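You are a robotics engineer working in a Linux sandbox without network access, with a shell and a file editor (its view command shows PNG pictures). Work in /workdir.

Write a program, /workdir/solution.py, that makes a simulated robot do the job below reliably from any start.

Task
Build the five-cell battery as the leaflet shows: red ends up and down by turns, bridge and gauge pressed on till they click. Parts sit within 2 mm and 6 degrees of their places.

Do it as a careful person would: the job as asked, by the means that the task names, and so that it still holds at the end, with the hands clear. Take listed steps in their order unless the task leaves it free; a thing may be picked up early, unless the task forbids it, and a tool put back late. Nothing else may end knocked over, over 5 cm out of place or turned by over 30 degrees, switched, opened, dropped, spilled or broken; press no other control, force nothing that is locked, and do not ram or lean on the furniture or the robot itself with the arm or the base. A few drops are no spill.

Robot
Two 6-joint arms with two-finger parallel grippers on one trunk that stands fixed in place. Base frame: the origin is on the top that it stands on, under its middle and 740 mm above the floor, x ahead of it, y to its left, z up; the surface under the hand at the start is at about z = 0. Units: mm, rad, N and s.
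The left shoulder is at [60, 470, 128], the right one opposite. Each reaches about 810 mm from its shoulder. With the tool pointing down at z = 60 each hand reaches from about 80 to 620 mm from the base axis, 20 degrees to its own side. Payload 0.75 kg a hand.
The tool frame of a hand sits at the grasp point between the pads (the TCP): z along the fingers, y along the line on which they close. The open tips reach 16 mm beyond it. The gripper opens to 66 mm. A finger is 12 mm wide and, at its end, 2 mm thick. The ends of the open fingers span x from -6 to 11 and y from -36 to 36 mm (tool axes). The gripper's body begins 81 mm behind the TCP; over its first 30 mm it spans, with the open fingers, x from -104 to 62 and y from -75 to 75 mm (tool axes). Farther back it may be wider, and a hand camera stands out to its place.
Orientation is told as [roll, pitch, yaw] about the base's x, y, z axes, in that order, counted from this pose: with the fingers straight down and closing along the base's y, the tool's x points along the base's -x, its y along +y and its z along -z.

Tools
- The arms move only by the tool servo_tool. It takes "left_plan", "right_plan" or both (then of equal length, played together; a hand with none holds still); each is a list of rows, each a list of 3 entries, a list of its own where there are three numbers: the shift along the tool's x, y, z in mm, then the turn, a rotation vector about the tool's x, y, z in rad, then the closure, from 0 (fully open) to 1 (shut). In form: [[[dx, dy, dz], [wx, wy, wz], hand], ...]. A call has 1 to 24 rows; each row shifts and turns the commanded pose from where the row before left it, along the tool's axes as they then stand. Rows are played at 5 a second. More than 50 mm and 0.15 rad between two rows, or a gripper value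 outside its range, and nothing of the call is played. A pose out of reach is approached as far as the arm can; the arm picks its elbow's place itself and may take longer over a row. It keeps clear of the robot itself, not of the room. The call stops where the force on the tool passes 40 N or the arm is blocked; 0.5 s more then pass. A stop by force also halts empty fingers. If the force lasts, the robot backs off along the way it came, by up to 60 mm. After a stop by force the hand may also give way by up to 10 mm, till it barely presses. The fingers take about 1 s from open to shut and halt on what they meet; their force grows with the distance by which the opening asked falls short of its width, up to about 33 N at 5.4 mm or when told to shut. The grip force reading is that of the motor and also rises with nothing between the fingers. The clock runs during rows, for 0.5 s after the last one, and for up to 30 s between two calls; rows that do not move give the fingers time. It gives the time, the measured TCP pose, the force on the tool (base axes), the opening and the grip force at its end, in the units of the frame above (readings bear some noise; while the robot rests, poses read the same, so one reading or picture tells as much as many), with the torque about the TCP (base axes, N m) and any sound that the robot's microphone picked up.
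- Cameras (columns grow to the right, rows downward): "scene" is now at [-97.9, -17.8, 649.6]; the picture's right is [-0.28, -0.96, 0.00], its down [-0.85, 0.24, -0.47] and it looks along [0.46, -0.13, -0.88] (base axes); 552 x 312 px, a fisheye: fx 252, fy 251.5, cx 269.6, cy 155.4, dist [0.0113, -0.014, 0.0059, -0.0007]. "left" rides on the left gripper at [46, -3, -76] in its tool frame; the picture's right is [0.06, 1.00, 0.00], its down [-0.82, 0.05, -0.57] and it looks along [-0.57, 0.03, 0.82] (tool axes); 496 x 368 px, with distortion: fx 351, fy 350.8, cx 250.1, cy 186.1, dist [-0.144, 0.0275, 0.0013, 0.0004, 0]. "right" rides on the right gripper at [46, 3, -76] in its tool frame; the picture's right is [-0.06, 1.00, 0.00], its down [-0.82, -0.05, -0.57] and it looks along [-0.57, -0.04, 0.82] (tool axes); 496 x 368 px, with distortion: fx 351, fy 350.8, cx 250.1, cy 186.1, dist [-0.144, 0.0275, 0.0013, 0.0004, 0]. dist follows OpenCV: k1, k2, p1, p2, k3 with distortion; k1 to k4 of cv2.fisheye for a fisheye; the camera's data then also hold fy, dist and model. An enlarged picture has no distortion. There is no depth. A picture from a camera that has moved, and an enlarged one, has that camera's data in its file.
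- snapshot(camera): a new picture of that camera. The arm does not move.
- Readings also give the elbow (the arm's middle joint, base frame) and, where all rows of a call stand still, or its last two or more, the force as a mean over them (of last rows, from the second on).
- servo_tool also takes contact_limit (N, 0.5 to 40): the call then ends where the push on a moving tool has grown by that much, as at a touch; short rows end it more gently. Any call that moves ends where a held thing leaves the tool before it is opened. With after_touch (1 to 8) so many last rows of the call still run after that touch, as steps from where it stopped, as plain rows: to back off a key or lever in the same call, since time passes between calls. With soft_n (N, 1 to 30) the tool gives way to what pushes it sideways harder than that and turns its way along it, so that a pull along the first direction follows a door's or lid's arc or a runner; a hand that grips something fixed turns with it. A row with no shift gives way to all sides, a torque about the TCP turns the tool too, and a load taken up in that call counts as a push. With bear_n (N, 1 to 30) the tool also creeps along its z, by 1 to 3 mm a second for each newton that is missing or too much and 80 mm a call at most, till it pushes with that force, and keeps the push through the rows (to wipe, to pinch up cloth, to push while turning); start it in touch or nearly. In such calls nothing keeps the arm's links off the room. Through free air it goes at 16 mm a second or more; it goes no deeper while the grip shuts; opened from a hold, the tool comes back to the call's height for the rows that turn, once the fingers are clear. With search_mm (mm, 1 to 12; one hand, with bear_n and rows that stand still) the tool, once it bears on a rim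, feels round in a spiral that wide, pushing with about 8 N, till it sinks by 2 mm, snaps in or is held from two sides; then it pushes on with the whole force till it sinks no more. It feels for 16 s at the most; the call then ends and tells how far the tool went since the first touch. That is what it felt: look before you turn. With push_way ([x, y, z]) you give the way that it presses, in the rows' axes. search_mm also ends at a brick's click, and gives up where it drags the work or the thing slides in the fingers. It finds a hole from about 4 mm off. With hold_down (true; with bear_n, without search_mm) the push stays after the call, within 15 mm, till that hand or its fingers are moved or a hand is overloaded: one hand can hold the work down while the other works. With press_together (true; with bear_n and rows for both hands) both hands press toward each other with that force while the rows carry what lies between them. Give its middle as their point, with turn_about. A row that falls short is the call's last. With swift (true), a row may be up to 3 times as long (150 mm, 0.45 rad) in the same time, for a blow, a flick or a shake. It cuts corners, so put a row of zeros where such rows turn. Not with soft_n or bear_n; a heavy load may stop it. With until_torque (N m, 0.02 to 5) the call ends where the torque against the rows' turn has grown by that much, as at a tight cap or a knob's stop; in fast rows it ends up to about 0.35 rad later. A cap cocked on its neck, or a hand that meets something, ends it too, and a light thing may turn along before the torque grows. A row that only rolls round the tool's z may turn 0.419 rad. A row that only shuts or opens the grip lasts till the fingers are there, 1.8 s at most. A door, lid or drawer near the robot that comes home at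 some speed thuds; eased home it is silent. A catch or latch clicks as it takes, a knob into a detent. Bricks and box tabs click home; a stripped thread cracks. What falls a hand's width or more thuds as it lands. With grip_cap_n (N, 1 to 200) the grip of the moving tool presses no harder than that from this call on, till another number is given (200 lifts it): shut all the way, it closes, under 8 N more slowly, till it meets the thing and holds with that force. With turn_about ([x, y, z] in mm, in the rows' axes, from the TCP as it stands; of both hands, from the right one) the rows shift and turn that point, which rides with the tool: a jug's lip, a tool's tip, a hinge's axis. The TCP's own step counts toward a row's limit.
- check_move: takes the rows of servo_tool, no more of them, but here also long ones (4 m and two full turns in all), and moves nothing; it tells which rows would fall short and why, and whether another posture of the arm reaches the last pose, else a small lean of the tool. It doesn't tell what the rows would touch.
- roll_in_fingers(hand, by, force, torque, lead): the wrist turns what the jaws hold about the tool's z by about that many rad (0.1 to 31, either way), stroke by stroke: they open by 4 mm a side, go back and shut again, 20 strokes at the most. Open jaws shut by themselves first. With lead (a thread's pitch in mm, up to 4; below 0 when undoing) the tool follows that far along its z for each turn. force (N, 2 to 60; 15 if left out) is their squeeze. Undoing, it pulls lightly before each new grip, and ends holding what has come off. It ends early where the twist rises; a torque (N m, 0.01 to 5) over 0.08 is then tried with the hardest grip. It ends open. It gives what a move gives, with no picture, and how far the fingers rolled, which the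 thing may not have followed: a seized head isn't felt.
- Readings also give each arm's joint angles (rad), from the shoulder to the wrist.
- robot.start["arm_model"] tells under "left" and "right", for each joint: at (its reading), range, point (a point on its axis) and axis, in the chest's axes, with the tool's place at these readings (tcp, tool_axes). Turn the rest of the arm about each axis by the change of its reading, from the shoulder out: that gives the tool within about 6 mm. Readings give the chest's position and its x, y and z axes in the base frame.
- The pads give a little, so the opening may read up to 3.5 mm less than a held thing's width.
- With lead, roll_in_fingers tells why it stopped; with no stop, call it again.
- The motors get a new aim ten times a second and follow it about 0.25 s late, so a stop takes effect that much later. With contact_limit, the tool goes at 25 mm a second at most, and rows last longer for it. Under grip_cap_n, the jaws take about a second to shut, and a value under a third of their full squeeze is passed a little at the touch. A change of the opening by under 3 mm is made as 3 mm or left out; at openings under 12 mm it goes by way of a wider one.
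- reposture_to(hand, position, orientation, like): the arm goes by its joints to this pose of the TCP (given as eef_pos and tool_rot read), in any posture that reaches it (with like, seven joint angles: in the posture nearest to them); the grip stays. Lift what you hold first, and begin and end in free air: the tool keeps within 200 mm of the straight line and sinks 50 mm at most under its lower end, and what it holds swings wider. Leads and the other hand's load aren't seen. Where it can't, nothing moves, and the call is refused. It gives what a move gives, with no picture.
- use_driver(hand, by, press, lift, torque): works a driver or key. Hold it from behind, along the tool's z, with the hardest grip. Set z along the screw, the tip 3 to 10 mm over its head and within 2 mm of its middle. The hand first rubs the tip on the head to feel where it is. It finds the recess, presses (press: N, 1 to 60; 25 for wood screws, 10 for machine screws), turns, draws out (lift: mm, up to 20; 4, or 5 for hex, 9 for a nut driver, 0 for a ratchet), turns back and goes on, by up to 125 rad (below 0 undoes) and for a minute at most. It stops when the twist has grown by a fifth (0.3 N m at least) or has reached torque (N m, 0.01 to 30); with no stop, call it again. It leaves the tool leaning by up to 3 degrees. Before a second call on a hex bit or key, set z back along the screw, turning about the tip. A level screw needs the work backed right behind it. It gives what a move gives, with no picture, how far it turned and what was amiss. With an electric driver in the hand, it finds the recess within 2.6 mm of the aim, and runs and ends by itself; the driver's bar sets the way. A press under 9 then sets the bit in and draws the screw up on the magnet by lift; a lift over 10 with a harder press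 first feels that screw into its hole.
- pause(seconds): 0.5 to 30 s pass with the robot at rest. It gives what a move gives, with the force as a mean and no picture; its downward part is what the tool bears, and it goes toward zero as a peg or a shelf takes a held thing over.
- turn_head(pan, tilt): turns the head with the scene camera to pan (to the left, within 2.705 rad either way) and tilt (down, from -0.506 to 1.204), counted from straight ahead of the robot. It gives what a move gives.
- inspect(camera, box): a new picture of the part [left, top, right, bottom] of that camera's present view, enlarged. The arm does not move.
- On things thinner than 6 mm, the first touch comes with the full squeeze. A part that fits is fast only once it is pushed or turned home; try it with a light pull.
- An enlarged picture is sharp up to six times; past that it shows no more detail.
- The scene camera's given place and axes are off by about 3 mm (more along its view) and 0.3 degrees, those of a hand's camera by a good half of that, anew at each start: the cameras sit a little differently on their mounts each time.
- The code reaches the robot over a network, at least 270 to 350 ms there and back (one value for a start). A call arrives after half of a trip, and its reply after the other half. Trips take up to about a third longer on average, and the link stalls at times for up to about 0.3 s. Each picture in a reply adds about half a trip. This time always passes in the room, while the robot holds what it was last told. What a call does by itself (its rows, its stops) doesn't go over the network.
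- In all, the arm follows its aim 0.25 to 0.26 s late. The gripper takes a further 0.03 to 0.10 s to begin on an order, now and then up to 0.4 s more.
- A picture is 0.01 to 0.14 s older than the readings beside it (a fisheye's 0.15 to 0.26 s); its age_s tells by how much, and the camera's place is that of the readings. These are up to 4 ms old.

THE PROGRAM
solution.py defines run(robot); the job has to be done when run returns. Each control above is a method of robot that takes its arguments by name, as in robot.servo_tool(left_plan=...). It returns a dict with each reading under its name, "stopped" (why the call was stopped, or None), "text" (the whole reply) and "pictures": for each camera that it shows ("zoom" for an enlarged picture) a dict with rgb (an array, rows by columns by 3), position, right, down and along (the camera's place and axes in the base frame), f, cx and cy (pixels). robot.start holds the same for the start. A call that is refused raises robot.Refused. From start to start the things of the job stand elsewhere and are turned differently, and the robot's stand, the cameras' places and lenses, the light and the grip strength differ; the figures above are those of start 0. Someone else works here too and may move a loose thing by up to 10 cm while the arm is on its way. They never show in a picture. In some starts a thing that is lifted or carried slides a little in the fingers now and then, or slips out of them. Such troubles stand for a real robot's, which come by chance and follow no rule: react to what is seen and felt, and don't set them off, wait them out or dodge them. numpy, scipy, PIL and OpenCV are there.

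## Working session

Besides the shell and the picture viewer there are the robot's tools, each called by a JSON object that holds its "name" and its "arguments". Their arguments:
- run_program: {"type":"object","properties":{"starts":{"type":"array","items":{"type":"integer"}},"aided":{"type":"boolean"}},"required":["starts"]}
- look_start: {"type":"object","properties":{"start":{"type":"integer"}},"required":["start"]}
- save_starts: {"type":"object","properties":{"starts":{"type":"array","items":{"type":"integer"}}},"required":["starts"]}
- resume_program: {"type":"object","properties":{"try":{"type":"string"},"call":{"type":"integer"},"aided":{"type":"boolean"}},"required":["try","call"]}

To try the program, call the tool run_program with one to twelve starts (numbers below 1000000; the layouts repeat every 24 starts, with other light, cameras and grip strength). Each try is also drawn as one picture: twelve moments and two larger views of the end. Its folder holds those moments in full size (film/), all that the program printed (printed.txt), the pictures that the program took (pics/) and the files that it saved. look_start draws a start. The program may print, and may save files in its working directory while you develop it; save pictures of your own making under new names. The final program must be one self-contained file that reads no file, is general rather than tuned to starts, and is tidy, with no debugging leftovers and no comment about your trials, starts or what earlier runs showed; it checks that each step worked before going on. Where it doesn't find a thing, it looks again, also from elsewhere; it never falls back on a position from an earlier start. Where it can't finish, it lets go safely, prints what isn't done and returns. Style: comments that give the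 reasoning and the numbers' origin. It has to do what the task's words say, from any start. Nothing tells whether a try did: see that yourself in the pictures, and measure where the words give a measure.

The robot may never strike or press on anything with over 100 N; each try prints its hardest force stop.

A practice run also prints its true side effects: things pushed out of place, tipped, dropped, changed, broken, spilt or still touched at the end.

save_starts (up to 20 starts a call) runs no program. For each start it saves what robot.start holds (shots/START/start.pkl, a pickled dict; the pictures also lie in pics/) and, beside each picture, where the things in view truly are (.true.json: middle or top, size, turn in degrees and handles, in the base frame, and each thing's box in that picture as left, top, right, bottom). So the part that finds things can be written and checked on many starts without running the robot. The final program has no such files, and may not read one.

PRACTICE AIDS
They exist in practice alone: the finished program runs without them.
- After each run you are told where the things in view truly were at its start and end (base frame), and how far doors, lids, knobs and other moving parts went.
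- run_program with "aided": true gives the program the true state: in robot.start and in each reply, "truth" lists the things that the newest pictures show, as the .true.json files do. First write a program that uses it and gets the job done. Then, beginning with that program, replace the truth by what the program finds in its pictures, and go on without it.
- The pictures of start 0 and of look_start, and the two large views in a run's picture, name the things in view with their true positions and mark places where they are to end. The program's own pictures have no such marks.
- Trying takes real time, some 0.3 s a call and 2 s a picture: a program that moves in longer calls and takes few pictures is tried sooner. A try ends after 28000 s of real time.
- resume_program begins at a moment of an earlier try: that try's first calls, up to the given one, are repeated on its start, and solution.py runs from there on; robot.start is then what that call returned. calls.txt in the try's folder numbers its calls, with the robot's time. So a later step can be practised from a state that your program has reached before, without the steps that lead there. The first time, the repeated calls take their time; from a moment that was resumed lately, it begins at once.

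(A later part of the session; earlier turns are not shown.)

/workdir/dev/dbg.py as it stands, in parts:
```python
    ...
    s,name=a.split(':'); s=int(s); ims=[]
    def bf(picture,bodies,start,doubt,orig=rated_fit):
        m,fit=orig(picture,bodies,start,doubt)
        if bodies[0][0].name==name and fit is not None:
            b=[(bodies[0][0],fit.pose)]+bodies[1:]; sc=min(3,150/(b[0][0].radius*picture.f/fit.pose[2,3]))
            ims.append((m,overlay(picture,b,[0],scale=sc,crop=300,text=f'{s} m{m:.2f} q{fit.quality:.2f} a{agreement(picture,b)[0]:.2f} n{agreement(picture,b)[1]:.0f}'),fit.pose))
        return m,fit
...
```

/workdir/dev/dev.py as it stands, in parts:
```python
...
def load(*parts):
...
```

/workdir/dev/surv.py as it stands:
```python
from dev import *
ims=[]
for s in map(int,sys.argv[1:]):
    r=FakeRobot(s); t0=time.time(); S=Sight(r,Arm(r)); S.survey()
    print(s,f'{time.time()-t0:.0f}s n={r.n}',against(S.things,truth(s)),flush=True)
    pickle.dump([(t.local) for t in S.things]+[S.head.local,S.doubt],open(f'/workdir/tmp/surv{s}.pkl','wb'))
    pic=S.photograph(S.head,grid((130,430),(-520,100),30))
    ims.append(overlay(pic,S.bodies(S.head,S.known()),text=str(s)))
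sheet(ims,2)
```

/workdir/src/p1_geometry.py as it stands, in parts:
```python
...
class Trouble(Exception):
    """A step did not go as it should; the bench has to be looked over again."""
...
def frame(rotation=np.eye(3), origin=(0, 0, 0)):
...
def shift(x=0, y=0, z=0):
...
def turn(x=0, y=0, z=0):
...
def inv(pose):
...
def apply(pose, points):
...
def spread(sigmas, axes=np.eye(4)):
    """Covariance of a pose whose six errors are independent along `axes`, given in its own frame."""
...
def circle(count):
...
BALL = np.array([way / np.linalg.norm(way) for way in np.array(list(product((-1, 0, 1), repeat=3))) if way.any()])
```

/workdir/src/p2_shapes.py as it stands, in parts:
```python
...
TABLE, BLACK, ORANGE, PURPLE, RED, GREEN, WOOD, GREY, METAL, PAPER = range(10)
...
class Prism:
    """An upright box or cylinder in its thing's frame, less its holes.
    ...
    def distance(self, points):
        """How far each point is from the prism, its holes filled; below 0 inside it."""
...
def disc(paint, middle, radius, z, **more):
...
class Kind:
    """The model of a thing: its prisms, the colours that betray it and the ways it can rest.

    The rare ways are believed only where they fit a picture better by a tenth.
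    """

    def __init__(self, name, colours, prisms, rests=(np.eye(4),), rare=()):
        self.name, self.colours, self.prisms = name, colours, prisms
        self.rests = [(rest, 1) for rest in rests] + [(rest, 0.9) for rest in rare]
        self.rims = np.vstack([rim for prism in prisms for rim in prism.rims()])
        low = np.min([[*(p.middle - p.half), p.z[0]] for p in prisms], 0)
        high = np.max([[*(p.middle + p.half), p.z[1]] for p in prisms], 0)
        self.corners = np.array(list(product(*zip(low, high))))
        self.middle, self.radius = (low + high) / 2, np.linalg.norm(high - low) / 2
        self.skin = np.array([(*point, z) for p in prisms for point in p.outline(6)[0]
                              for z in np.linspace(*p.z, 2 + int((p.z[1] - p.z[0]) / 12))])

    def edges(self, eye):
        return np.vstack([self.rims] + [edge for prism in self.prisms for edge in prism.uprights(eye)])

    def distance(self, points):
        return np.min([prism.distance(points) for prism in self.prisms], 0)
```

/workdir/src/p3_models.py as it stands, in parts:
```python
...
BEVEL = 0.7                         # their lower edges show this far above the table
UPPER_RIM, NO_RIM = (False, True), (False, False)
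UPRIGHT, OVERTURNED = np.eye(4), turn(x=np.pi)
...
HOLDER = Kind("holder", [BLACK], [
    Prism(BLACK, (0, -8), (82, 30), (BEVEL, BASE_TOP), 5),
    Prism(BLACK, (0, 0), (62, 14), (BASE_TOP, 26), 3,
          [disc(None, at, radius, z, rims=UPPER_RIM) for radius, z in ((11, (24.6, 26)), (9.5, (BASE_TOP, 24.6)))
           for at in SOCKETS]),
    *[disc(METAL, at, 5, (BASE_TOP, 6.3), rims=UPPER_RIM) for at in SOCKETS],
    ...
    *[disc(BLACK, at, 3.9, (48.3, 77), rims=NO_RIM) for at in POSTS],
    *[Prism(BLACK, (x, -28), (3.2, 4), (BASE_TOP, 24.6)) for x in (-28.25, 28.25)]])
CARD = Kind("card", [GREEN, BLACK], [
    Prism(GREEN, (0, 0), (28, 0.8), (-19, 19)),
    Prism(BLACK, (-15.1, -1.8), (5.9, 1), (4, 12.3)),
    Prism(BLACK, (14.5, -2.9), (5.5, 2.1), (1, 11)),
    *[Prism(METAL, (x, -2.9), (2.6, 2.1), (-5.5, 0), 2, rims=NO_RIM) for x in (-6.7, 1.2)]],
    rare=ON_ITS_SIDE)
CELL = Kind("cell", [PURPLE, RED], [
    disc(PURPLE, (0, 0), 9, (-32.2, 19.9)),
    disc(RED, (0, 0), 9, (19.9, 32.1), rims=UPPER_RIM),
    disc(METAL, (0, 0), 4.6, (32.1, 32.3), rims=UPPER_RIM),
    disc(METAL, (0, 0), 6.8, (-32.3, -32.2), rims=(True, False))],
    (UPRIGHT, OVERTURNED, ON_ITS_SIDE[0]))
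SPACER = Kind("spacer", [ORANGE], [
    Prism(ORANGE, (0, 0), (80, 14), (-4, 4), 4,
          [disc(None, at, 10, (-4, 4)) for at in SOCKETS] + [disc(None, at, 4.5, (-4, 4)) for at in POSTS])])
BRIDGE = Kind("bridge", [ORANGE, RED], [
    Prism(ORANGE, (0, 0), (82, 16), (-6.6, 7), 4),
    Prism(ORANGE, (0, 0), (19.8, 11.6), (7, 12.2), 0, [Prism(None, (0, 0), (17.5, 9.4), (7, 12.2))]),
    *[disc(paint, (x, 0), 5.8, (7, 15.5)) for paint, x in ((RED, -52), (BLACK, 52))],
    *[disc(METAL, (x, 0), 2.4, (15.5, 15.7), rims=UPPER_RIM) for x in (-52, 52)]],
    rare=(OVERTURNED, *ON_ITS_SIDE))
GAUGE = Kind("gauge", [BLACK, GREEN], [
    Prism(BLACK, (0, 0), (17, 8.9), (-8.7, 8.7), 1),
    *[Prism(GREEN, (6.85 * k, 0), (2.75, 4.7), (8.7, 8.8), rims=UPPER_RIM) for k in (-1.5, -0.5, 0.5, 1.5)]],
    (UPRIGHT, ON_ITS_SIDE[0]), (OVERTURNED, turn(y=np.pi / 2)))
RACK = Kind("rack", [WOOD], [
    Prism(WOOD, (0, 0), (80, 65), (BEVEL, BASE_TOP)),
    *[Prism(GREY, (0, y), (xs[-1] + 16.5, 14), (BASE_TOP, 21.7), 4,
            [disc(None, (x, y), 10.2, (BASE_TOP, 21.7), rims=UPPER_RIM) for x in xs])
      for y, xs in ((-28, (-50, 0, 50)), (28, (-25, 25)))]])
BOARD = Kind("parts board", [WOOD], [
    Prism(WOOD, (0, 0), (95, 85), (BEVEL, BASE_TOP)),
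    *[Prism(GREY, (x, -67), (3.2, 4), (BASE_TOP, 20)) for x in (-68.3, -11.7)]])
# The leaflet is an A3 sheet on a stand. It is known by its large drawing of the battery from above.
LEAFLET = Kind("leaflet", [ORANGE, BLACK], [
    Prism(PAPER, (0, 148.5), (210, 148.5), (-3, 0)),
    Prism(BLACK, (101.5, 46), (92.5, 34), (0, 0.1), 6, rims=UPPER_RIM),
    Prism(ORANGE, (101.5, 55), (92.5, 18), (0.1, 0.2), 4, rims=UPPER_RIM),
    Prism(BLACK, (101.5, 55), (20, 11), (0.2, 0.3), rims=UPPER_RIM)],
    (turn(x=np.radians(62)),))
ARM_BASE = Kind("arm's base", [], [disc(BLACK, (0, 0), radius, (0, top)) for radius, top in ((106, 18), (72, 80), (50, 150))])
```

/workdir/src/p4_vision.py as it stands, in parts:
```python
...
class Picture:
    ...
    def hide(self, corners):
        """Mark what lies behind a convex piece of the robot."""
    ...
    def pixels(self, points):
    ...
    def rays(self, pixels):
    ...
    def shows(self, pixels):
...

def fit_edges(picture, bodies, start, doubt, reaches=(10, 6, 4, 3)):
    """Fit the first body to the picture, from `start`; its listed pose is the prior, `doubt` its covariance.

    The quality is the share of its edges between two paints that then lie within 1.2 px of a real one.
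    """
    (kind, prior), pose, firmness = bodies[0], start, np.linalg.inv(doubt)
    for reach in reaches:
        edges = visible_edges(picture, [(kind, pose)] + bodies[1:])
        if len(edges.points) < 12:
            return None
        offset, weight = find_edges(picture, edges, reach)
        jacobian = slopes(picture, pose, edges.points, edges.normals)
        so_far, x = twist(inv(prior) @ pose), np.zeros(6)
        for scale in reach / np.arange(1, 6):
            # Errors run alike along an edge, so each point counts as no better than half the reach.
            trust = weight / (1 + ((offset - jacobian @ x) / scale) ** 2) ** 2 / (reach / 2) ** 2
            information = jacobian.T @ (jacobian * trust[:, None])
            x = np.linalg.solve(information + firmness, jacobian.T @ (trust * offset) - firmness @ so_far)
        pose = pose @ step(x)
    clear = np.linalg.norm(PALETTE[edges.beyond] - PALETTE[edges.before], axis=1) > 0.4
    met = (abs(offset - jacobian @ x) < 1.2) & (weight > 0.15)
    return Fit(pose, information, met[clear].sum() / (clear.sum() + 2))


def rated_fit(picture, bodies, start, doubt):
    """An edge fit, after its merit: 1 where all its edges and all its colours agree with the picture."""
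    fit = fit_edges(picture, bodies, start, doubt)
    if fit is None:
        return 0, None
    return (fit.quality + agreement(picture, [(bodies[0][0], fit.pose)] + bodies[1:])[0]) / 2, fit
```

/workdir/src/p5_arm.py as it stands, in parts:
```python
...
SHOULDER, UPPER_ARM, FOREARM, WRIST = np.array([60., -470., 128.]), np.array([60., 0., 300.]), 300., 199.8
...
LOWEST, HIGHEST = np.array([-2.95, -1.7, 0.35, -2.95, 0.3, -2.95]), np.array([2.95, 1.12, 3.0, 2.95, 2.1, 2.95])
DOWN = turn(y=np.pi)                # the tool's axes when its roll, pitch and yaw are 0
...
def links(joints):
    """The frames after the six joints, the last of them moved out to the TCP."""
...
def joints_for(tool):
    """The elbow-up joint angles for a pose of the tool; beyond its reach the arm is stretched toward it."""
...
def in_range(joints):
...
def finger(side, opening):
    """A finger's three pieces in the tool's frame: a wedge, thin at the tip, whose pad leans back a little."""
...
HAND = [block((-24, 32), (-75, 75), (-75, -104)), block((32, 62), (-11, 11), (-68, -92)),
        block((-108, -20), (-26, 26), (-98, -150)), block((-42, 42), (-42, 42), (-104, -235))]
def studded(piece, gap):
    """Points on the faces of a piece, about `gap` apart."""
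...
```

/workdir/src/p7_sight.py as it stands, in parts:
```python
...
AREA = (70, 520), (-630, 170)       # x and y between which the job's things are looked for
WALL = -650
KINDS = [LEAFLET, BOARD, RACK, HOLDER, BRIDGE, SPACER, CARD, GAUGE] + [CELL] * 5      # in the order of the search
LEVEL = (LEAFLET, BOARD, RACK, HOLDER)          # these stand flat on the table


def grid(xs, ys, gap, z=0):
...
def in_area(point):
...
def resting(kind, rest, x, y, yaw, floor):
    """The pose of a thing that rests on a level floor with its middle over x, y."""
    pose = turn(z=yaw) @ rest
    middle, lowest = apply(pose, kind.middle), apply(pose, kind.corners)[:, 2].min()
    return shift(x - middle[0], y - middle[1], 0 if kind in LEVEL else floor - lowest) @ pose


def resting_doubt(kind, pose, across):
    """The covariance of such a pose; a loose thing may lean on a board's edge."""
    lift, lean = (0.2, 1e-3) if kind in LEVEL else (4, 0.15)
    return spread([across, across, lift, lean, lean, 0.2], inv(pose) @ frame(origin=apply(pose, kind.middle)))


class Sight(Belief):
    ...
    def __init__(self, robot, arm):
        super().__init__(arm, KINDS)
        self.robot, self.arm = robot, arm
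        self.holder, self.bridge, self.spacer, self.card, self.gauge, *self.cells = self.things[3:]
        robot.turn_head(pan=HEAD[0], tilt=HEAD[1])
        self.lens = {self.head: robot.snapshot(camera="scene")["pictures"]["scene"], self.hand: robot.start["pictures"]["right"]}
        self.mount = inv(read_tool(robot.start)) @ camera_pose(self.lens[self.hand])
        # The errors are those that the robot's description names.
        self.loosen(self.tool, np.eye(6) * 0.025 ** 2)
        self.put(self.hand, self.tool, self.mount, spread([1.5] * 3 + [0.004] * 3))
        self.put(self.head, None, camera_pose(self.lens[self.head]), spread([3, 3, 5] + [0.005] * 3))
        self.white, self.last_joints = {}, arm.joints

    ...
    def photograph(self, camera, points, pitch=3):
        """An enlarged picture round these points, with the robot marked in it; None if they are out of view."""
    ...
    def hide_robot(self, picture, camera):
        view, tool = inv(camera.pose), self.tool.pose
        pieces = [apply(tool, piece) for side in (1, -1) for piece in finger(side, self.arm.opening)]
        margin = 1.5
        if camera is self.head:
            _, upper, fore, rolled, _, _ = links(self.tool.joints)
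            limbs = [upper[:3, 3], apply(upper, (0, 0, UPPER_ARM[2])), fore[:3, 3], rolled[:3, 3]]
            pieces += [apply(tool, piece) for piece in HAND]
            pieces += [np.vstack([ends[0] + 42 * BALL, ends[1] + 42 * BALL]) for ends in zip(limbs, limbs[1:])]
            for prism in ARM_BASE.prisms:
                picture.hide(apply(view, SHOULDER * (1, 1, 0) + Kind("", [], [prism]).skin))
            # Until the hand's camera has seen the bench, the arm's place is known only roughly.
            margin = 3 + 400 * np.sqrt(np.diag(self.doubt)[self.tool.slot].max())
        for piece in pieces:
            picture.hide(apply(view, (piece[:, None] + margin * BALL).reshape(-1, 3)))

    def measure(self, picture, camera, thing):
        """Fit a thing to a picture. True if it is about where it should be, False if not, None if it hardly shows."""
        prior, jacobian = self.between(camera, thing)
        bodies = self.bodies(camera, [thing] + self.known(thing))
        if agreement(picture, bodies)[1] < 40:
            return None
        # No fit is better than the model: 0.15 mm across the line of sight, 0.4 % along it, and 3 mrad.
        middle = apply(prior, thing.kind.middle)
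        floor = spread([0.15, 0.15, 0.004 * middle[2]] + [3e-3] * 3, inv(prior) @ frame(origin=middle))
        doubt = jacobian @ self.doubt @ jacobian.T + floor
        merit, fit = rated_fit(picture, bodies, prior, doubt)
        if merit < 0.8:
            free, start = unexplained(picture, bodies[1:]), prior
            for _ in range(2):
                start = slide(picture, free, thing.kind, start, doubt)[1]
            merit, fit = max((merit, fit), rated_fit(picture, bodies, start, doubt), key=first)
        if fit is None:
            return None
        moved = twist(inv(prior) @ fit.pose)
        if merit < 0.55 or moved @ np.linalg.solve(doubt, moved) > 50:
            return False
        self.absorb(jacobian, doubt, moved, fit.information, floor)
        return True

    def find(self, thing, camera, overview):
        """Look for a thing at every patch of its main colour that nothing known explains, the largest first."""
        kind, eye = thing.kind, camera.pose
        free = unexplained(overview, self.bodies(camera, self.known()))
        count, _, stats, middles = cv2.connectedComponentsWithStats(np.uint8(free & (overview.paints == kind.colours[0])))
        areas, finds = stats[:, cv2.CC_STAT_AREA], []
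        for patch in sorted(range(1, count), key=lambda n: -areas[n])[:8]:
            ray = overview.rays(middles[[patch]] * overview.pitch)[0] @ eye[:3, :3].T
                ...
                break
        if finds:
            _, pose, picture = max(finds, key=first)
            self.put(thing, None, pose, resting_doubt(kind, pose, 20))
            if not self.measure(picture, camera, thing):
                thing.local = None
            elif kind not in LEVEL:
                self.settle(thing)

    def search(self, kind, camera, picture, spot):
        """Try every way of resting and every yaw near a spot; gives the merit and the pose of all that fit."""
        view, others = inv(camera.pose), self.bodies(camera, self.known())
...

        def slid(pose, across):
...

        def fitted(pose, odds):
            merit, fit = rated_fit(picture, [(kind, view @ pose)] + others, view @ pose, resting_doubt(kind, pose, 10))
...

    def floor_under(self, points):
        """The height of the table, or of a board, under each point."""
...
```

View /workdir/tmp/a.png

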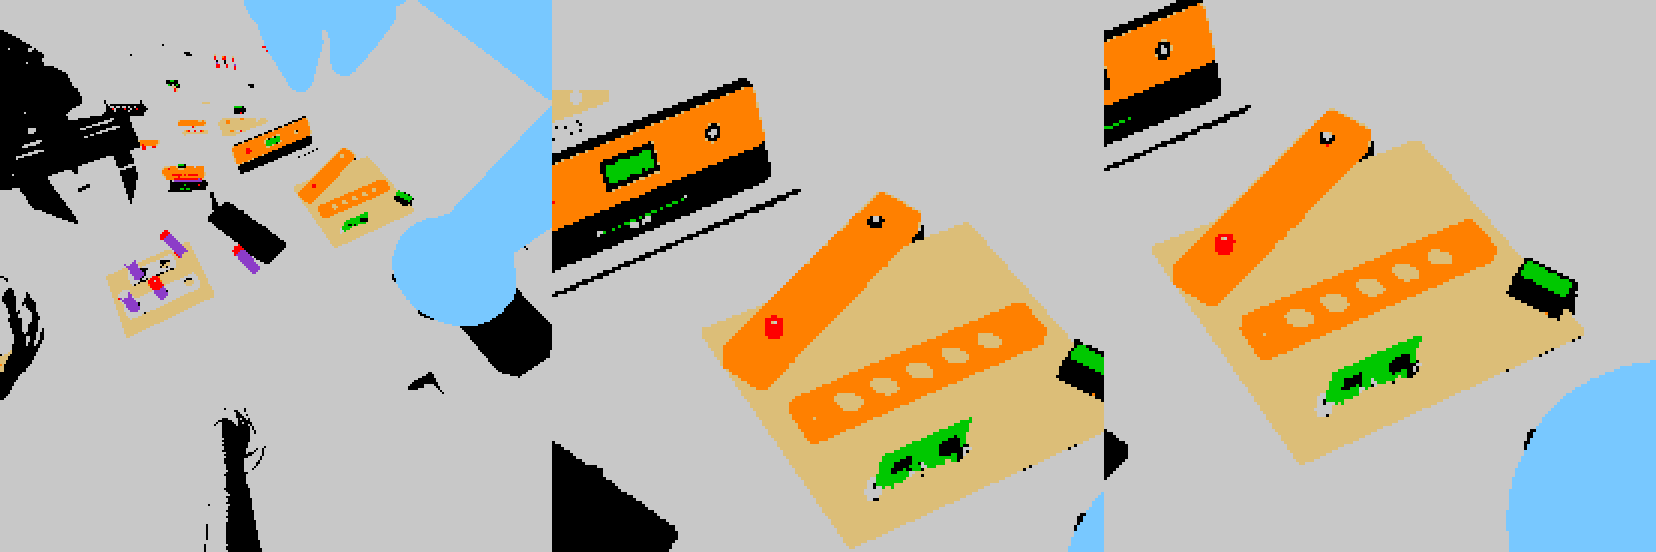

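```bash
cd /workdir; python - <<'E'
s=open('src/p7_sight.py').read()
a=s.index('        def fitted(pose, odds)'); b=s.index('    def floor_under')
s=s[:a]+'''        def fitted(pose, reach):
            seen = view @ pose
            merit, fit = rated_fit(picture, [(kind, seen)] + others, seen, resting_doubt(kind, pose, 10), reach)
            shown = picture.shows(picture.pixels(apply(seen, kind.skin))).mean()
            return merit * min(1, shown / 0.8), inv(view) @ fit.pose if fit else pose

        best = 0, None
        for rest, odds in kind.rests:
            if best[0] > 0.95 * odds:
                break
            yaws = circle(48 if kind.radius > 60 else 24)
            tries = [slid(resting(kind, rest, *spot[:2], yaw, floor), kind.radius / 5) for yaw in yaws]
            peaks = [this for k, this in enumerate(tries) if this[0] >= max(tries[k - 1][0], tries[k + 1 - len(yaws)][0])]
            merit, pose = max((fitted(slid(pose, 5)[1], 10) for _, pose in sorted(peaks, key=first)[-4:]), key=first)
            if kind not in LEVEL and 0.4 < merit < 0.9:     # it may lean on a board's edge
                pivot = frame(origin=apply(pose, kind.middle))
                leans = [pivot @ turn(0.35 * np.cos(way), 0.35 * np.sin(way)) @ inv(pivot) @ pose for way in circle(8)]
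                merit, pose = max((merit + 0.02, pose), *(fitted(lean, 5) for lean in leans), key=first)
            best = max(best, (merit * odds, pose), key=first)
        return best

'''+s[b:]
s=s.replace("gives the merit and the pose of all that fit.","gives the merit and the pose of the best.")
a=s.index('        areas, finds = '); b=s.index('            self.put(thing, None, pose, resting_doubt')
s=s[:a]+'''        areas, best = stats[:, cv2.CC_STAT_AREA], (0.55, None, None)
        for patch in sorted(range(1, count), key=lambda n: -areas[n])[:8]:
            ray = overview.rays(middles[[patch]] * overview.pitch)[0] @ eye[:3, :3].T
            spot = eye[:3, 3] + ray * (20 - eye[2, 3]) / ray[2]
            if best[0] < 0.8 and areas[patch] > kind.radius / 8 and (in_area(spot) or kind is LEAFLET):
                picture = self.photograph(camera, spot + 1.4 * kind.radius * BALL)
                best = max(best, (*self.search(kind, camera, picture, spot), picture), key=first)
        _, pose, picture = best
        if picture is not None:
'''+s[b:]
s=s.replace("SHOULDER * (1, 1, 0) + Kind(\"\", [], [prism]).skin))","SHOULDER * (1, 1, 0) + 1.07 * Kind(\"\", [], [prism]).skin))")
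s=s.replace("rated_fit(picture, bodies, prior, doubt)","rated_fit(picture, bodies, prior, doubt, reach)").replace("rated_fit(picture, bodies, start, doubt)","rated_fit(picture, bodies, start, doubt, 10)")
s=s.replace("def measure(self, picture, camera, thing):","def measure(self, picture, camera, thing, reach=10):").replace("if not self.measure(picture, camera, thing):","if not self.measure(picture, camera, thing, 4):")
open('src/p7_sight.py','w').write(s)
s=open('src/p4_vision.py').read()
s=s.replace("def fit_edges(picture, bodies, start, doubt, reaches=(10, 6, 4, 3)):","def fit_edges(picture, bodies, start, doubt, widest):").replace("    for reach in reaches:\n","    for reach in np.geomspace(widest, 3, 4):\n")
s=s.replace("def rated_fit(picture, bodies, start, doubt):","def rated_fit(picture, bodies, start, doubt, widest):").replace("fit = fit_edges(picture, bodies, start, doubt)","fit = fit_edges(picture, bodies, start, doubt, widest)")
open('src/p4_vision.py','w').write(s)
s=open('dev/dbg.py').read()
s=s.replace("doubt,orig=rated_fit","doubt,w,orig=rated_fit").replace("orig(picture,bodies,start,doubt)","orig(picture,bodies,start,doubt,w)")
open('dev/dbg.py','w').write(s)
E
cd dev; export OMP_NUM_THREADS=1; (python surv.py $(seq 0 11) > ../tmp/s1.txt 2>&1 &  python surv.py $(seq 12 23) > ../tmp/s2.txt 2>&1; wait); cat ../tmp/s1.txt ../tmp/s2.txt | sed 's/ y-\?[01] / /g; s/ t-\?[012])/)/g; s/leaf([^)]*) //; s/cell([^) ]*) \?//g'
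```

```text
0 23s n=19 part(-1,-0,0) hold(-1,-0,-0) brid(-0,-0,-1) spac(-0,0,-0) card(-1,1,0) gaug(-1,0,-0) 
1 17s n=17 part(1,4,0) hold(3,3,-0) brid(2,3,-1) spac(2,5,0) card(1,6,1) gaug(1,4,1) 
2 22s n=22 part(-2,4,0) hold(-3,4,-0) brid(-4,6,1) spac(-2,5,0) card(-3,6,1) gaug(-3,6,1) 
3 19s n=22 part(6,-2,0) hold(4,-1,-0) brid(6,-2,-1) spac(6,-1,-0) card(4,-1,1) gaug(6,-2,0) 
4 16s n=19 part(8,5,0) hold(8,5,-0) brid(8,5,-0) spac(8,5,-0) card(7,6,1) gaug(7,6,1 y2 t3) 
5 15s n=15 part(1,-2,0) hold(-1,-0,-0) brid(2,-2,0) spac(1,-2,1) card(0,-2,0) gaug(1,-5,0) cell(-3,1,0 y2) cell(-2,-1,0 y2) 
6 17s n=19 part(1,3,0) hold(2,3,-0) brid(2,2,-1) spac(1,4,-0) card(1,4,1) gaug(1,4,0) cell(3,4,0 y12) cell(3,3,0 y3) 
7 17s n=14 part(-0,1,0) hold(-0,0,-0) brid(0,0,-1) spac(0,-0,-1) card(-2,2,1) gaug(-3,-1,-2 t-22) cell(3,1,-1 t-3) 
8 22s n=19 part(-2,-2,0) hold(-1,-2,-0) brid(-2,-3,-1) spac(-2,-2,-1) card(-3,-0,0) gaug(-2,-2,0) 
9 15s n=17 part(-5,-13,0) hold(-5,-12,-0) brid(-5,-13,0) spac(-5,-12,1) card(-6,-12,0) gaug(-5,-14,1 t-3) 
10 19s n=16 part(6,-7,0) hold(5,-7,-0) brid(6,-9,0) spac(6,-8,-0) card(4,-6,1) gaug(5,-9,0) 
11 28s n=20 part(-2,-4,0) hold(-4,-3,-0) brid(-3,-4,-1) spac(-3,-4,-0) card(-4,-3,1) gaug(-6,1,5 t7) cell(-5,-5,2 y-2 t4) cell(-4,-4,-0 y-7) 
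12 19s n=17 part(-5,4,0) hold(-4,4,-0) brid(-4,3,-0) spac(-5,5,0) card(-6,5,1) gaug(-6,6,1) 
13 17s n=18 part(-5,3,0) hold(-4,2,-0) brid(-5,3,-1) spac(-5,4,-0) card(-6,4,1) gaug(-5,4,0) 
14 16s n=14 part(6,-5,0) hold(6,-5,-0) brid(6,-6,-0) spac(6,-5,-0) card(5,-4,0) gaug(6,-5,0) cell(9,-4,-1 t-3)
15 16s n=16 part(0,2,0) hold(1,3,-0) brid(1,3,-1) spac(1,4,-0) card(-1,4,1) gaug(0,3,-0) cell(3,4,-1 t-3) 
16 23s n=23 part(7,-9,0) hold(6,-8,-0) brid(7,-9,0) spac(7,-9,-0) card(5,-8,0) gaug(7,-10,0) 
17 18s n=17 part(-2,2,0) hold(-2,1,-0) brid(-1,1,-1) spac(-1,1,-0) card(-3,3,1) gaug(-2,1,1) cell(-2,3,0 y2) 
18 21s n=22 part(4,1,0) hold(3,1,-0) brid(4,2,-1) spac(5,1,-1) card(3,3,1) gaug(5,2,0) cell(3,2,0 y-3) 
19 18s n=17 part(-3,2,0) hold(-5,1,-0) brid(-4,2,-1) spac(-3,2,-1) card(-5,3,1) gaug(-3,2,1 t3) 
20 22s n=18 part(3,-1,0) hold(2,-1,-0) brid(3,-1,-1) spac(3,-1,-1) card(2,1,1) gaug(1,2,3 y-7) cell(3,-3,1 t3) 
21 19s n=19 part(2,5,0) hold(3,5,-0) brid(3,4,-1) spac(2,6,-1) card(1,7,1) gaug(2,5,-0) cell(3,5,1 y-8) 
22 24s n=17 part(3,-0,0) hold(2,-1,-0) brid(4,-1,-0) spac(4,-1,0 t4) card(3,-0,-0) gaug(3,-1,0 t3) cell(1,-1,-1 y7) 
23 18s n=15 part(2,1,0) hold(3,0,-0) brid(3,-1,-1) spac(2,0,0) card(2,1,1) gaug(2,0,0) 
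```

```bash
cd /workdir; df -h . | tail -1; python - <<'E'
s=open('src/p2_shapes.py').read()
s=s.replace('''    The rare ways are believed only where they fit a picture better by a tenth.
    """

    def __init__(self, name, colours, prisms, rests=(np.eye(4),), rare=()):
        self.name, self.colours, self.prisms = name, colours, prisms
''','''    The rare ways are believed only where they fit a picture better by a tenth. `lean` is how far it
    may be from level as it rests: a loose part may lie over a board's edge.
    """

    def __init__(self, name, colours, prisms, rests=(np.eye(4),), rare=(), lean=0.15):
        self.name, self.colours, self.prisms, self.lean = name, colours, prisms, lean
''')
s=s.replace("self.middle, self.radius = (low + high) / 2, np.linalg.norm(high - low) / 2","self.middle, self.half, self.radius = (low + high) / 2, (high - low) / 2, np.linalg.norm(high - low) / 2")
open('src/p2_shapes.py','w').write(s)
s=open('src/p3_models.py').read()
s=s.replace("for x in (-28.25, 28.25)]])","for x in (-28.25, 28.25)]],\n    lean=LEVEL)")
s=s.replace("(28, (-25, 25)))]])","(28, (-25, 25)))]],\n    lean=LEVEL)").replace("for x in (-68.3, -11.7)]])","for x in (-68.3, -11.7)]],\n    lean=LEVEL)")
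s=s.replace("(turn(x=np.radians(62)),))","(turn(x=np.radians(62)),), lean=0.03)")
s=s.replace("UPPER_RIM, NO_RIM =","LEVEL = 1e-3\nUPPER_RIM, NO_RIM =")
a=s.index('ARM_BASE =')
s=s[:a]+'''ARM_BASE = [Kind("arm's base", [], [disc(BLACK, (60, -470), radius, (0, top))]) for radius, top in ((110, 18), (74, 80), (52, 150))]
FIXTURES = ARM_BASE + [Kind("mast", [], [disc(GREY, (0, 0), 55, (0, 650))]),
                       Kind("wall", [], [Prism(PAPER, (300, -750), (600, 100), (0, 900))])]


'''
open('src/p3_models.py','w').write(s)
s=open('src/p7_sight.py').read()
s=s.replace("LEVEL = (LEAFLET, BOARD, RACK, HOLDER)          # these stand flat on the table\n","").replace("WALL = -650\n","")
s=s.replace("0 if kind in LEVEL else floor - lowest","0 if kind.lean == LEVEL else floor - lowest")
s=s.replace('''    """The covariance of such a pose; a loose thing may lean on a board's edge."""
    lift, lean = (0.2, 1e-3) if kind in LEVEL else (4, 0.15)
    return spread([across, across, lift, lean, lean, 0.2], inv''','''    """The covariance of such a pose."""
    return spread([across, across, 0.2 + 25 * kind.lean, kind.lean, kind.lean, 0.2], inv''')
s=s.replace("elif kind not in LEVEL:","elif kind.lean > 0.1:").replace("if kind not in LEVEL and 0.4","if kind.lean > 0.1 and 0.4")
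s=s.replace('''            for prism in ARM_BASE.prisms:
                picture.hide(apply(view, SHOULDER * (1, 1, 0) + 1.07 * Kind("", [], [prism]).skin))
''','''            for tier in ARM_BASE:
                picture.hide(apply(view, tier.skin))
''')
s=s.replace('''self.hand: robot.start["pictures"]["right"]}''','''
                     self.hand: robot.start["pictures"]["right"]}''').replace('["scene"], \n','["scene"],\n')
open('src/p7_sight.py','w').write(s)
E
cat > src/p8_plan.py <<'E'
# ---------------------------------------------------------------- planning

Grip = namedtuple("Grip", "pose width")         # the tool's pose in the part's frame, and the part's width there
PAD = 2.5, 16                       # x of the fingers' middle and z of their tips, in the tool's frame
BACK_OFF = 45                       # from a grip to the pose from which it is looked at
STEEPEST = np.radians(57)           # a flatter tool has its camera on the table


def grips(points, width, bite, angles, across=np.eye(4)):
    """Grips that close along the part's y (turned by `across`) at these points, with the tips `bite` beyond them.

    The angles, in degrees about the closing line, count from a hand that comes down the part's z.
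    """
    return [Grip(shift(*point) @ across @ turn(y=np.radians(angle)) @ DOWN @ turn(z=half) @ shift(-PAD[0], 0, bite - PAD[1]), width)
            for point, angle, half in product(points, angles, (0, np.pi))]


LENGTHWISE = turn(z=np.pi / 2)
GRIPS = {
    # Only the top 6.5 mm of the card and a gap of 18 mm in its middle are free of chips.
    CARD: grips([(0, 0, 14.5)], 1.6, 4, (0,)),
    # A tip that leans on a lying cell clears the table by 2 mm.
    CELL: (grips([(0, 0, 20)], 18, 4, (0, 15, 37, 45, 53, 90)) + grips([(0, 0, -20)], 18, 4, (180, 165, 143, 135, 127, 90))
           + grips([(0, 0, 0)], 18, 4, (90, 70, 110)) + grips([(0, 0, 27), (0, 0, -27)], 18, 4, (90,))),
    SPACER: grips([(x, 0, 0) for x in (0, -24, 24)], 28, 2, (0,)),
    BRIDGE: grips([(x, 0, 0) for x in (0, -24, 24)], 32, 3, (0,)),
    # The gauge's lowest 5.2 mm go into the socket.
    GAUGE: (grips([(0, 0, 3)], 17.8, 3, (0,)) + grips([(0, 0, 3)], 34, 3, (0,), LENGTHWISE)
            + grips([(0, 0, 0)], 34, 2, (37, 45, 53, 90, 135, 180), LENGTHWISE) + grips([(0, 0, 0)], 17.8, 3, (45, 90), UPRIGHT))}
# The turns that leave a part as it was.
SYMMETRIES = {kind: [turn(z=angle) for angle in circle(count)]
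              for kind, count in ((CARD, 1), (CELL, 24), (SPACER, 2), (BRIDGE, 1), (GAUGE, 2))}


def hull_points():
    """Points on the hand, the side of the finger that each belongs to, and the radius that closes the gaps between them."""
    pieces = [(piece, side, 10 if k else 4) for side in (1, -1) for k, piece in enumerate(finger(side, 0))]
    pieces += [(piece, 0, 15) for piece in HAND]
    rows = np.array([(*point, side, (gap - 4) / 2) for piece, side, gap in pieces for point in studded(piece, gap)])
    return rows[:, :3], rows[:, 3:4] * (0, 0.5, 0), rows[:, 4]


HULL, HULL_SIDES, HULL_RADII = hull_points()


def room(points, radii, obstacles, enough):
    """The least gap between these balls and the table or the obstacles, which are (kind, pose)."""
    gap = min(enough, (points[:, 2] - radii).min())
    for kind, pose in obstacles:
        own = (points - pose[:3, 3]) @ pose[:3, :3]
        near = (abs(own - kind.middle) - kind.half).max(1) - radii < gap
        if near.any():
            gap = min(gap, (kind.distance(own[near]) - radii[near]).min())
    return gap


def clearance(joints, opening, obstacles, enough, load=np.zeros((0, 3))):
    """The room round the forearm, the hand and the points of its load.

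    All is taken 2 mm higher than it is, since a fingertip that just clears a top is in no danger.
    """
    frames = links(joints)
    points = np.vstack([np.linspace(frames[2][:3, 3], frames[4][:3, 3], 8), apply(frames[5], np.vstack([HULL + opening * HULL_SIDES, load]))])
    return room(points + (0, 0, 2), np.r_[[48] * 8, HULL_RADII, np.zeros(len(load))], obstacles, enough)


def strain(tool):
    """What a pose of the tool costs by itself: by its lean, and by joints near their ends."""
    lean = np.arccos(np.clip(-tool[2, 2], -1, 1))
    if lean > STEEPEST or abs(tool[2, 1]) > 0.45:       # the fingers have to close about level
        return np.inf
    postures = [joints_for(pose) for pose in (tool, tool @ shift(z=-BACK_OFF), shift(z=35) @ tool)]
    if not all(in_range(joints) for joints in postures):
        return np.inf
    spare = np.minimum(postures[0] - LOWEST, HIGHEST - postures[0])
    return 2 * lean ** 2 + 8 * tool[2, 1] ** 2 + np.exp(-spare / 0.12).sum() + 0.03 * postures[0][5] ** 2


def tightness(tool, width, obstacles):
    """What it costs that the open hand comes near other things, at a grip and on its way there."""
    gap = min(clearance(joints_for(tool @ shift(z=-back)), width + 5, obstacles, 10) + back / 12 for back in (0, 12, 28, BACK_OFF))
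    return np.inf if gap < -1.5 else 6 * np.exp(-gap / 2.5)


def best_stance(kind, pose, grip, obstacles):
    """The cost of the best way to hold a part in this pose by this grip, and the symmetry that goes with it."""
    best = np.inf, None
    for cost, symmetry in sorted(((strain(pose @ s @ grip.pose), s) for s in SYMMETRIES[kind]), key=first):
        if cost + 0.12 < best[0]:                       # 0.12 is the tightness in the open
            best = min(best, (cost + tightness(pose @ symmetry @ grip.pose, grip.width, obstacles), symmetry), key=first)
    return best


def stopovers(kind, obstacles):
    """The poses in which a part can be put down at the freest spot in front of the robot."""
    spots = grid((140, 300), (-330, 0), 20, 9)
    gaps = [room(spot[None] + (0, 0, 1e3), np.zeros(1), [(k, shift(z=1e3) @ pose) for k, pose in obstacles], 90) for spot in spots]
    x, y, _ = spots[np.argmax(gaps - 0.05 * np.linalg.norm(spots - (200, -200, 9), axis=1))]
    upright = [rest for rest, _ in kind.rests if abs(rest[2, 2]) > 0.5 and kind is CELL]
    return [resting(kind, rest, x, y, yaw, 0) for rest, _ in kind.rests
            for yaw in circle(1 if any(rest is other for other in upright) else 12)]


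def next_move(kind, pose, goal, obstacles):
    """The grip to take a part by and the pose to bring it to: its goal, or a stopover where it can be gripped anew."""
    def table(at):
        return [best_stance(kind, at, grip, obstacles) for grip in GRIPS[kind]]

    def costs(at):
        return np.array([cost for cost, _ in table(at)])

    picks = table(pose)
    # A grip far from the middle lets a part swing, and the last placing has to be the surest.
    taking = np.array([cost for cost, _ in picks]) + [0.02 * np.linalg.norm(apply(g.pose, (PAD[0], 0, 12))[:2]) for g in GRIPS[kind]]
    placing = 2 * costs(goal)
    total, target = taking + placing, goal
    if total.min() > REGRIP + 2 and kind is not CARD:
        stops = stopovers(kind, obstacles)
        at_stop = np.array([costs(stop) for stop in stops])
        onward = (at_stop + placing).min(1)
        onward = np.minimum(onward, REGRIP + ((at_stop[:, None] + at_stop[None]).min(2) + onward).min(1))
        ways = taking + at_stop + onward[:, None] + REGRIP
        if ways.min() < total.min():
            total, target = ways[ways.min(1).argmin()], stops[ways.min(1).argmin()]
    if not np.isfinite(total.min()):
        raise Trouble(f"no grip reaches the {kind.name}")
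    grip = GRIPS[kind][total.argmin()]
    return Grip(picks[total.argmin()][1] @ grip.pose, grip.width), target, total.min()


REGRIP = 3


E
cd dev; cat > plan.py <<'E'
from dev import *
SEATS=[(CARD,shift(0,-28,25))]+[(CELL,shift(x,0,38.6)) for x in (-48,0,48)]+[(CELL,shift(x,0,38.6)@OVERTURNED) for x in (-24,24)]+[(SPACER,shift(z=52.3)),(BRIDGE,shift(z=78)),(GAUGE,shift(z=93.7))]
for s in map(int,sys.argv[1:]):
    P=pickle.load(open(f'/workdir/tmp/surv{s}.pkl','rb'))[:13]; H=P[3]; done=set(); out=[]; t0=time.time()
    for kind,seat in SEATS:
        goal=H@seat
        c=[i for i,k in enumerate(KINDS) if k is kind and i not in done]
        if kind is CELL: c=[i for i in c if (P[i][2,2]<-.7)==(seat[2,2]<0)]; c.sort(key=lambda i:-abs(P[i][2,2]))
        i=c[0]; txt=kind.name[:2]+':'
        for n in range(4):
            obs=[(k,P[j]) for j,k in enumerate(KINDS) if j!=i]+[(k,np.eye(4)) for k in FIXTURES]
            try: g,t,cost=next_move(kind,P[i],goal,obs)
            except Trouble: txt+='NONE'; break
            T=P[i]@g.pose; gap=clearance(joints_for(T),g.width+5,obs,10)
            txt+=f"{'>' if n else ''}{cost:.0f}"+(f"/{np.degrees(np.arccos(-T[2,2])):.0f}d" if T[2,2]>-.98 else '')+(f'g{gap:.1f}' if gap<3 else '')
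            P[i]=t
            if t is goal: break
        P[i]=goal; done.add(i); out.append(txt)
    print(s,f'{time.time()-t0:.0f}s',' '.join(out),flush=True)
E
export OMP_NUM_THREADS=1; (python plan.py $(seq 0 11) > ../tmp/s1.txt 2>&1 &  python plan.py $(seq 12 23) > ../tmp/s2.txt 2>&1; wait); cat ../tmp/s1.txt ../tmp/s2.txt
```

```text
/dev/vda        252G  2.2G   79G   3% /
0 26s ca:0 ce:0 ce:0 ce:9>5/53d ce:1 ce:1 sp:2 br:1 ga:5g1.9
1 31s ca:1 ce:0 ce:9>5/53d ce:5/52d ce:1 ce:2/15d sp:2 br:1 ga:5/16dg1.5
2 62s ca:0 ce:9>5/53d ce:6/46dg2.8 ce:10/15d>5/53d ce:1 ce:1 sp:2 br:1 ga:12>9/45d>1
3 42s ca:0 ce:9/15d>5/53d ce:5/55d ce:7/52dg1.3 ce:1 ce:1 sp:2 br:1 ga:2
4 48s ca:1 ce:0 ce:9>5/53d ce:9>5/53d ce:1 ce:2/15d sp:2 br:1 ga:8/25d>1
5 52s ca:1 ce:0 ce:10/14d>5/53d ce:9>5/53d ce:1 ce:1 sp:1 br:1 ga:12>9/45d>2
6 45s ca:0 ce:12/12dg2.4>5/53d ce:9>5/53d ce:5/53d ce:1 ce:1 sp:2 br:1 ga:2
7 11s ca:0 ce:0 ce:0 ce:0 ce:1 ce:1 sp:2 br:1 ga:2
8 19s ca:0 ce:0 ce:0 ce:6/36d ce:0 ce:0 sp:2 br:1 ga:2
9 21s ca:0 ce:0 ce:0 ce:0 ce:1 ce:1 sp:1 br:1 ga:12>9/45d>1
10 46s ca:0 ce:9>5/53d ce:9>5/53d ce:6/37d ce:1 ce:1 sp:2 br:1 ga:2
11 55s ca:1 ce:9>5/53d ce:9>5/53d ce:16/15dg-0.4>5/53d ce:1 ce:1 sp:2 br:1 ga:8/25d>2
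12 70s ca:0 ce:9>5/53d ce:9>5/53d ce:9>5/53d ce:1 ce:1 sp:2 br:1 ga:12>9/53d>1
13 37s ca:1 ce:0 ce:7/40d ce:10/15d>5/53d ce:1 ce:1 sp:2 br:1 ga:2
14 51s ca:0 ce:6/47d ce:10>5/53d ce:10>6/53d ce:1 ce:1 sp:2 br:1 ga:2
15 43s ca:1 ce:0 ce:9>5/53d ce:9>5/53d ce:1 ce:1 sp:2 br:1 ga:2
16 42s ca:1 ce:0 ce:9>5/53d ce:11/15d>5/53d ce:1 ce:1 sp:2 br:1 ga:2
17 49s ca:1 ce:0 ce:8/55dg1.7 ce:9>5/53d ce:1 ce:1 sp:2 br:1 ga:12>9/45d>1
18 42s ca:1 ce:0 ce:9>5/53d ce:9>5/53d ce:1 ce:1 sp:2 br:1 ga:2/15d
19 42s ca:1 ce:0 ce:9>5/53d ce:11/15d>6/53d ce:1 ce:1 sp:2 br:1 ga:2
20 30s ca:1 ce:0 ce:0 ce:9>5/53d ce:1 ce:1 sp:2 br:1 ga:2/18d
21 29s ca:0 ce:0 ce:0 ce:10>5/53d ce:1 ce:1 sp:2 br:1 ga:2
22 18s ca:1 ce:0 ce:0 ce:6/30d ce:1 ce:1 sp:2 br:1 ga:2
23 26s ca:1 ce:0 ce:0 ce:9>5/53d ce:1 ce:1 sp:2 br:2/13d ga:2
```

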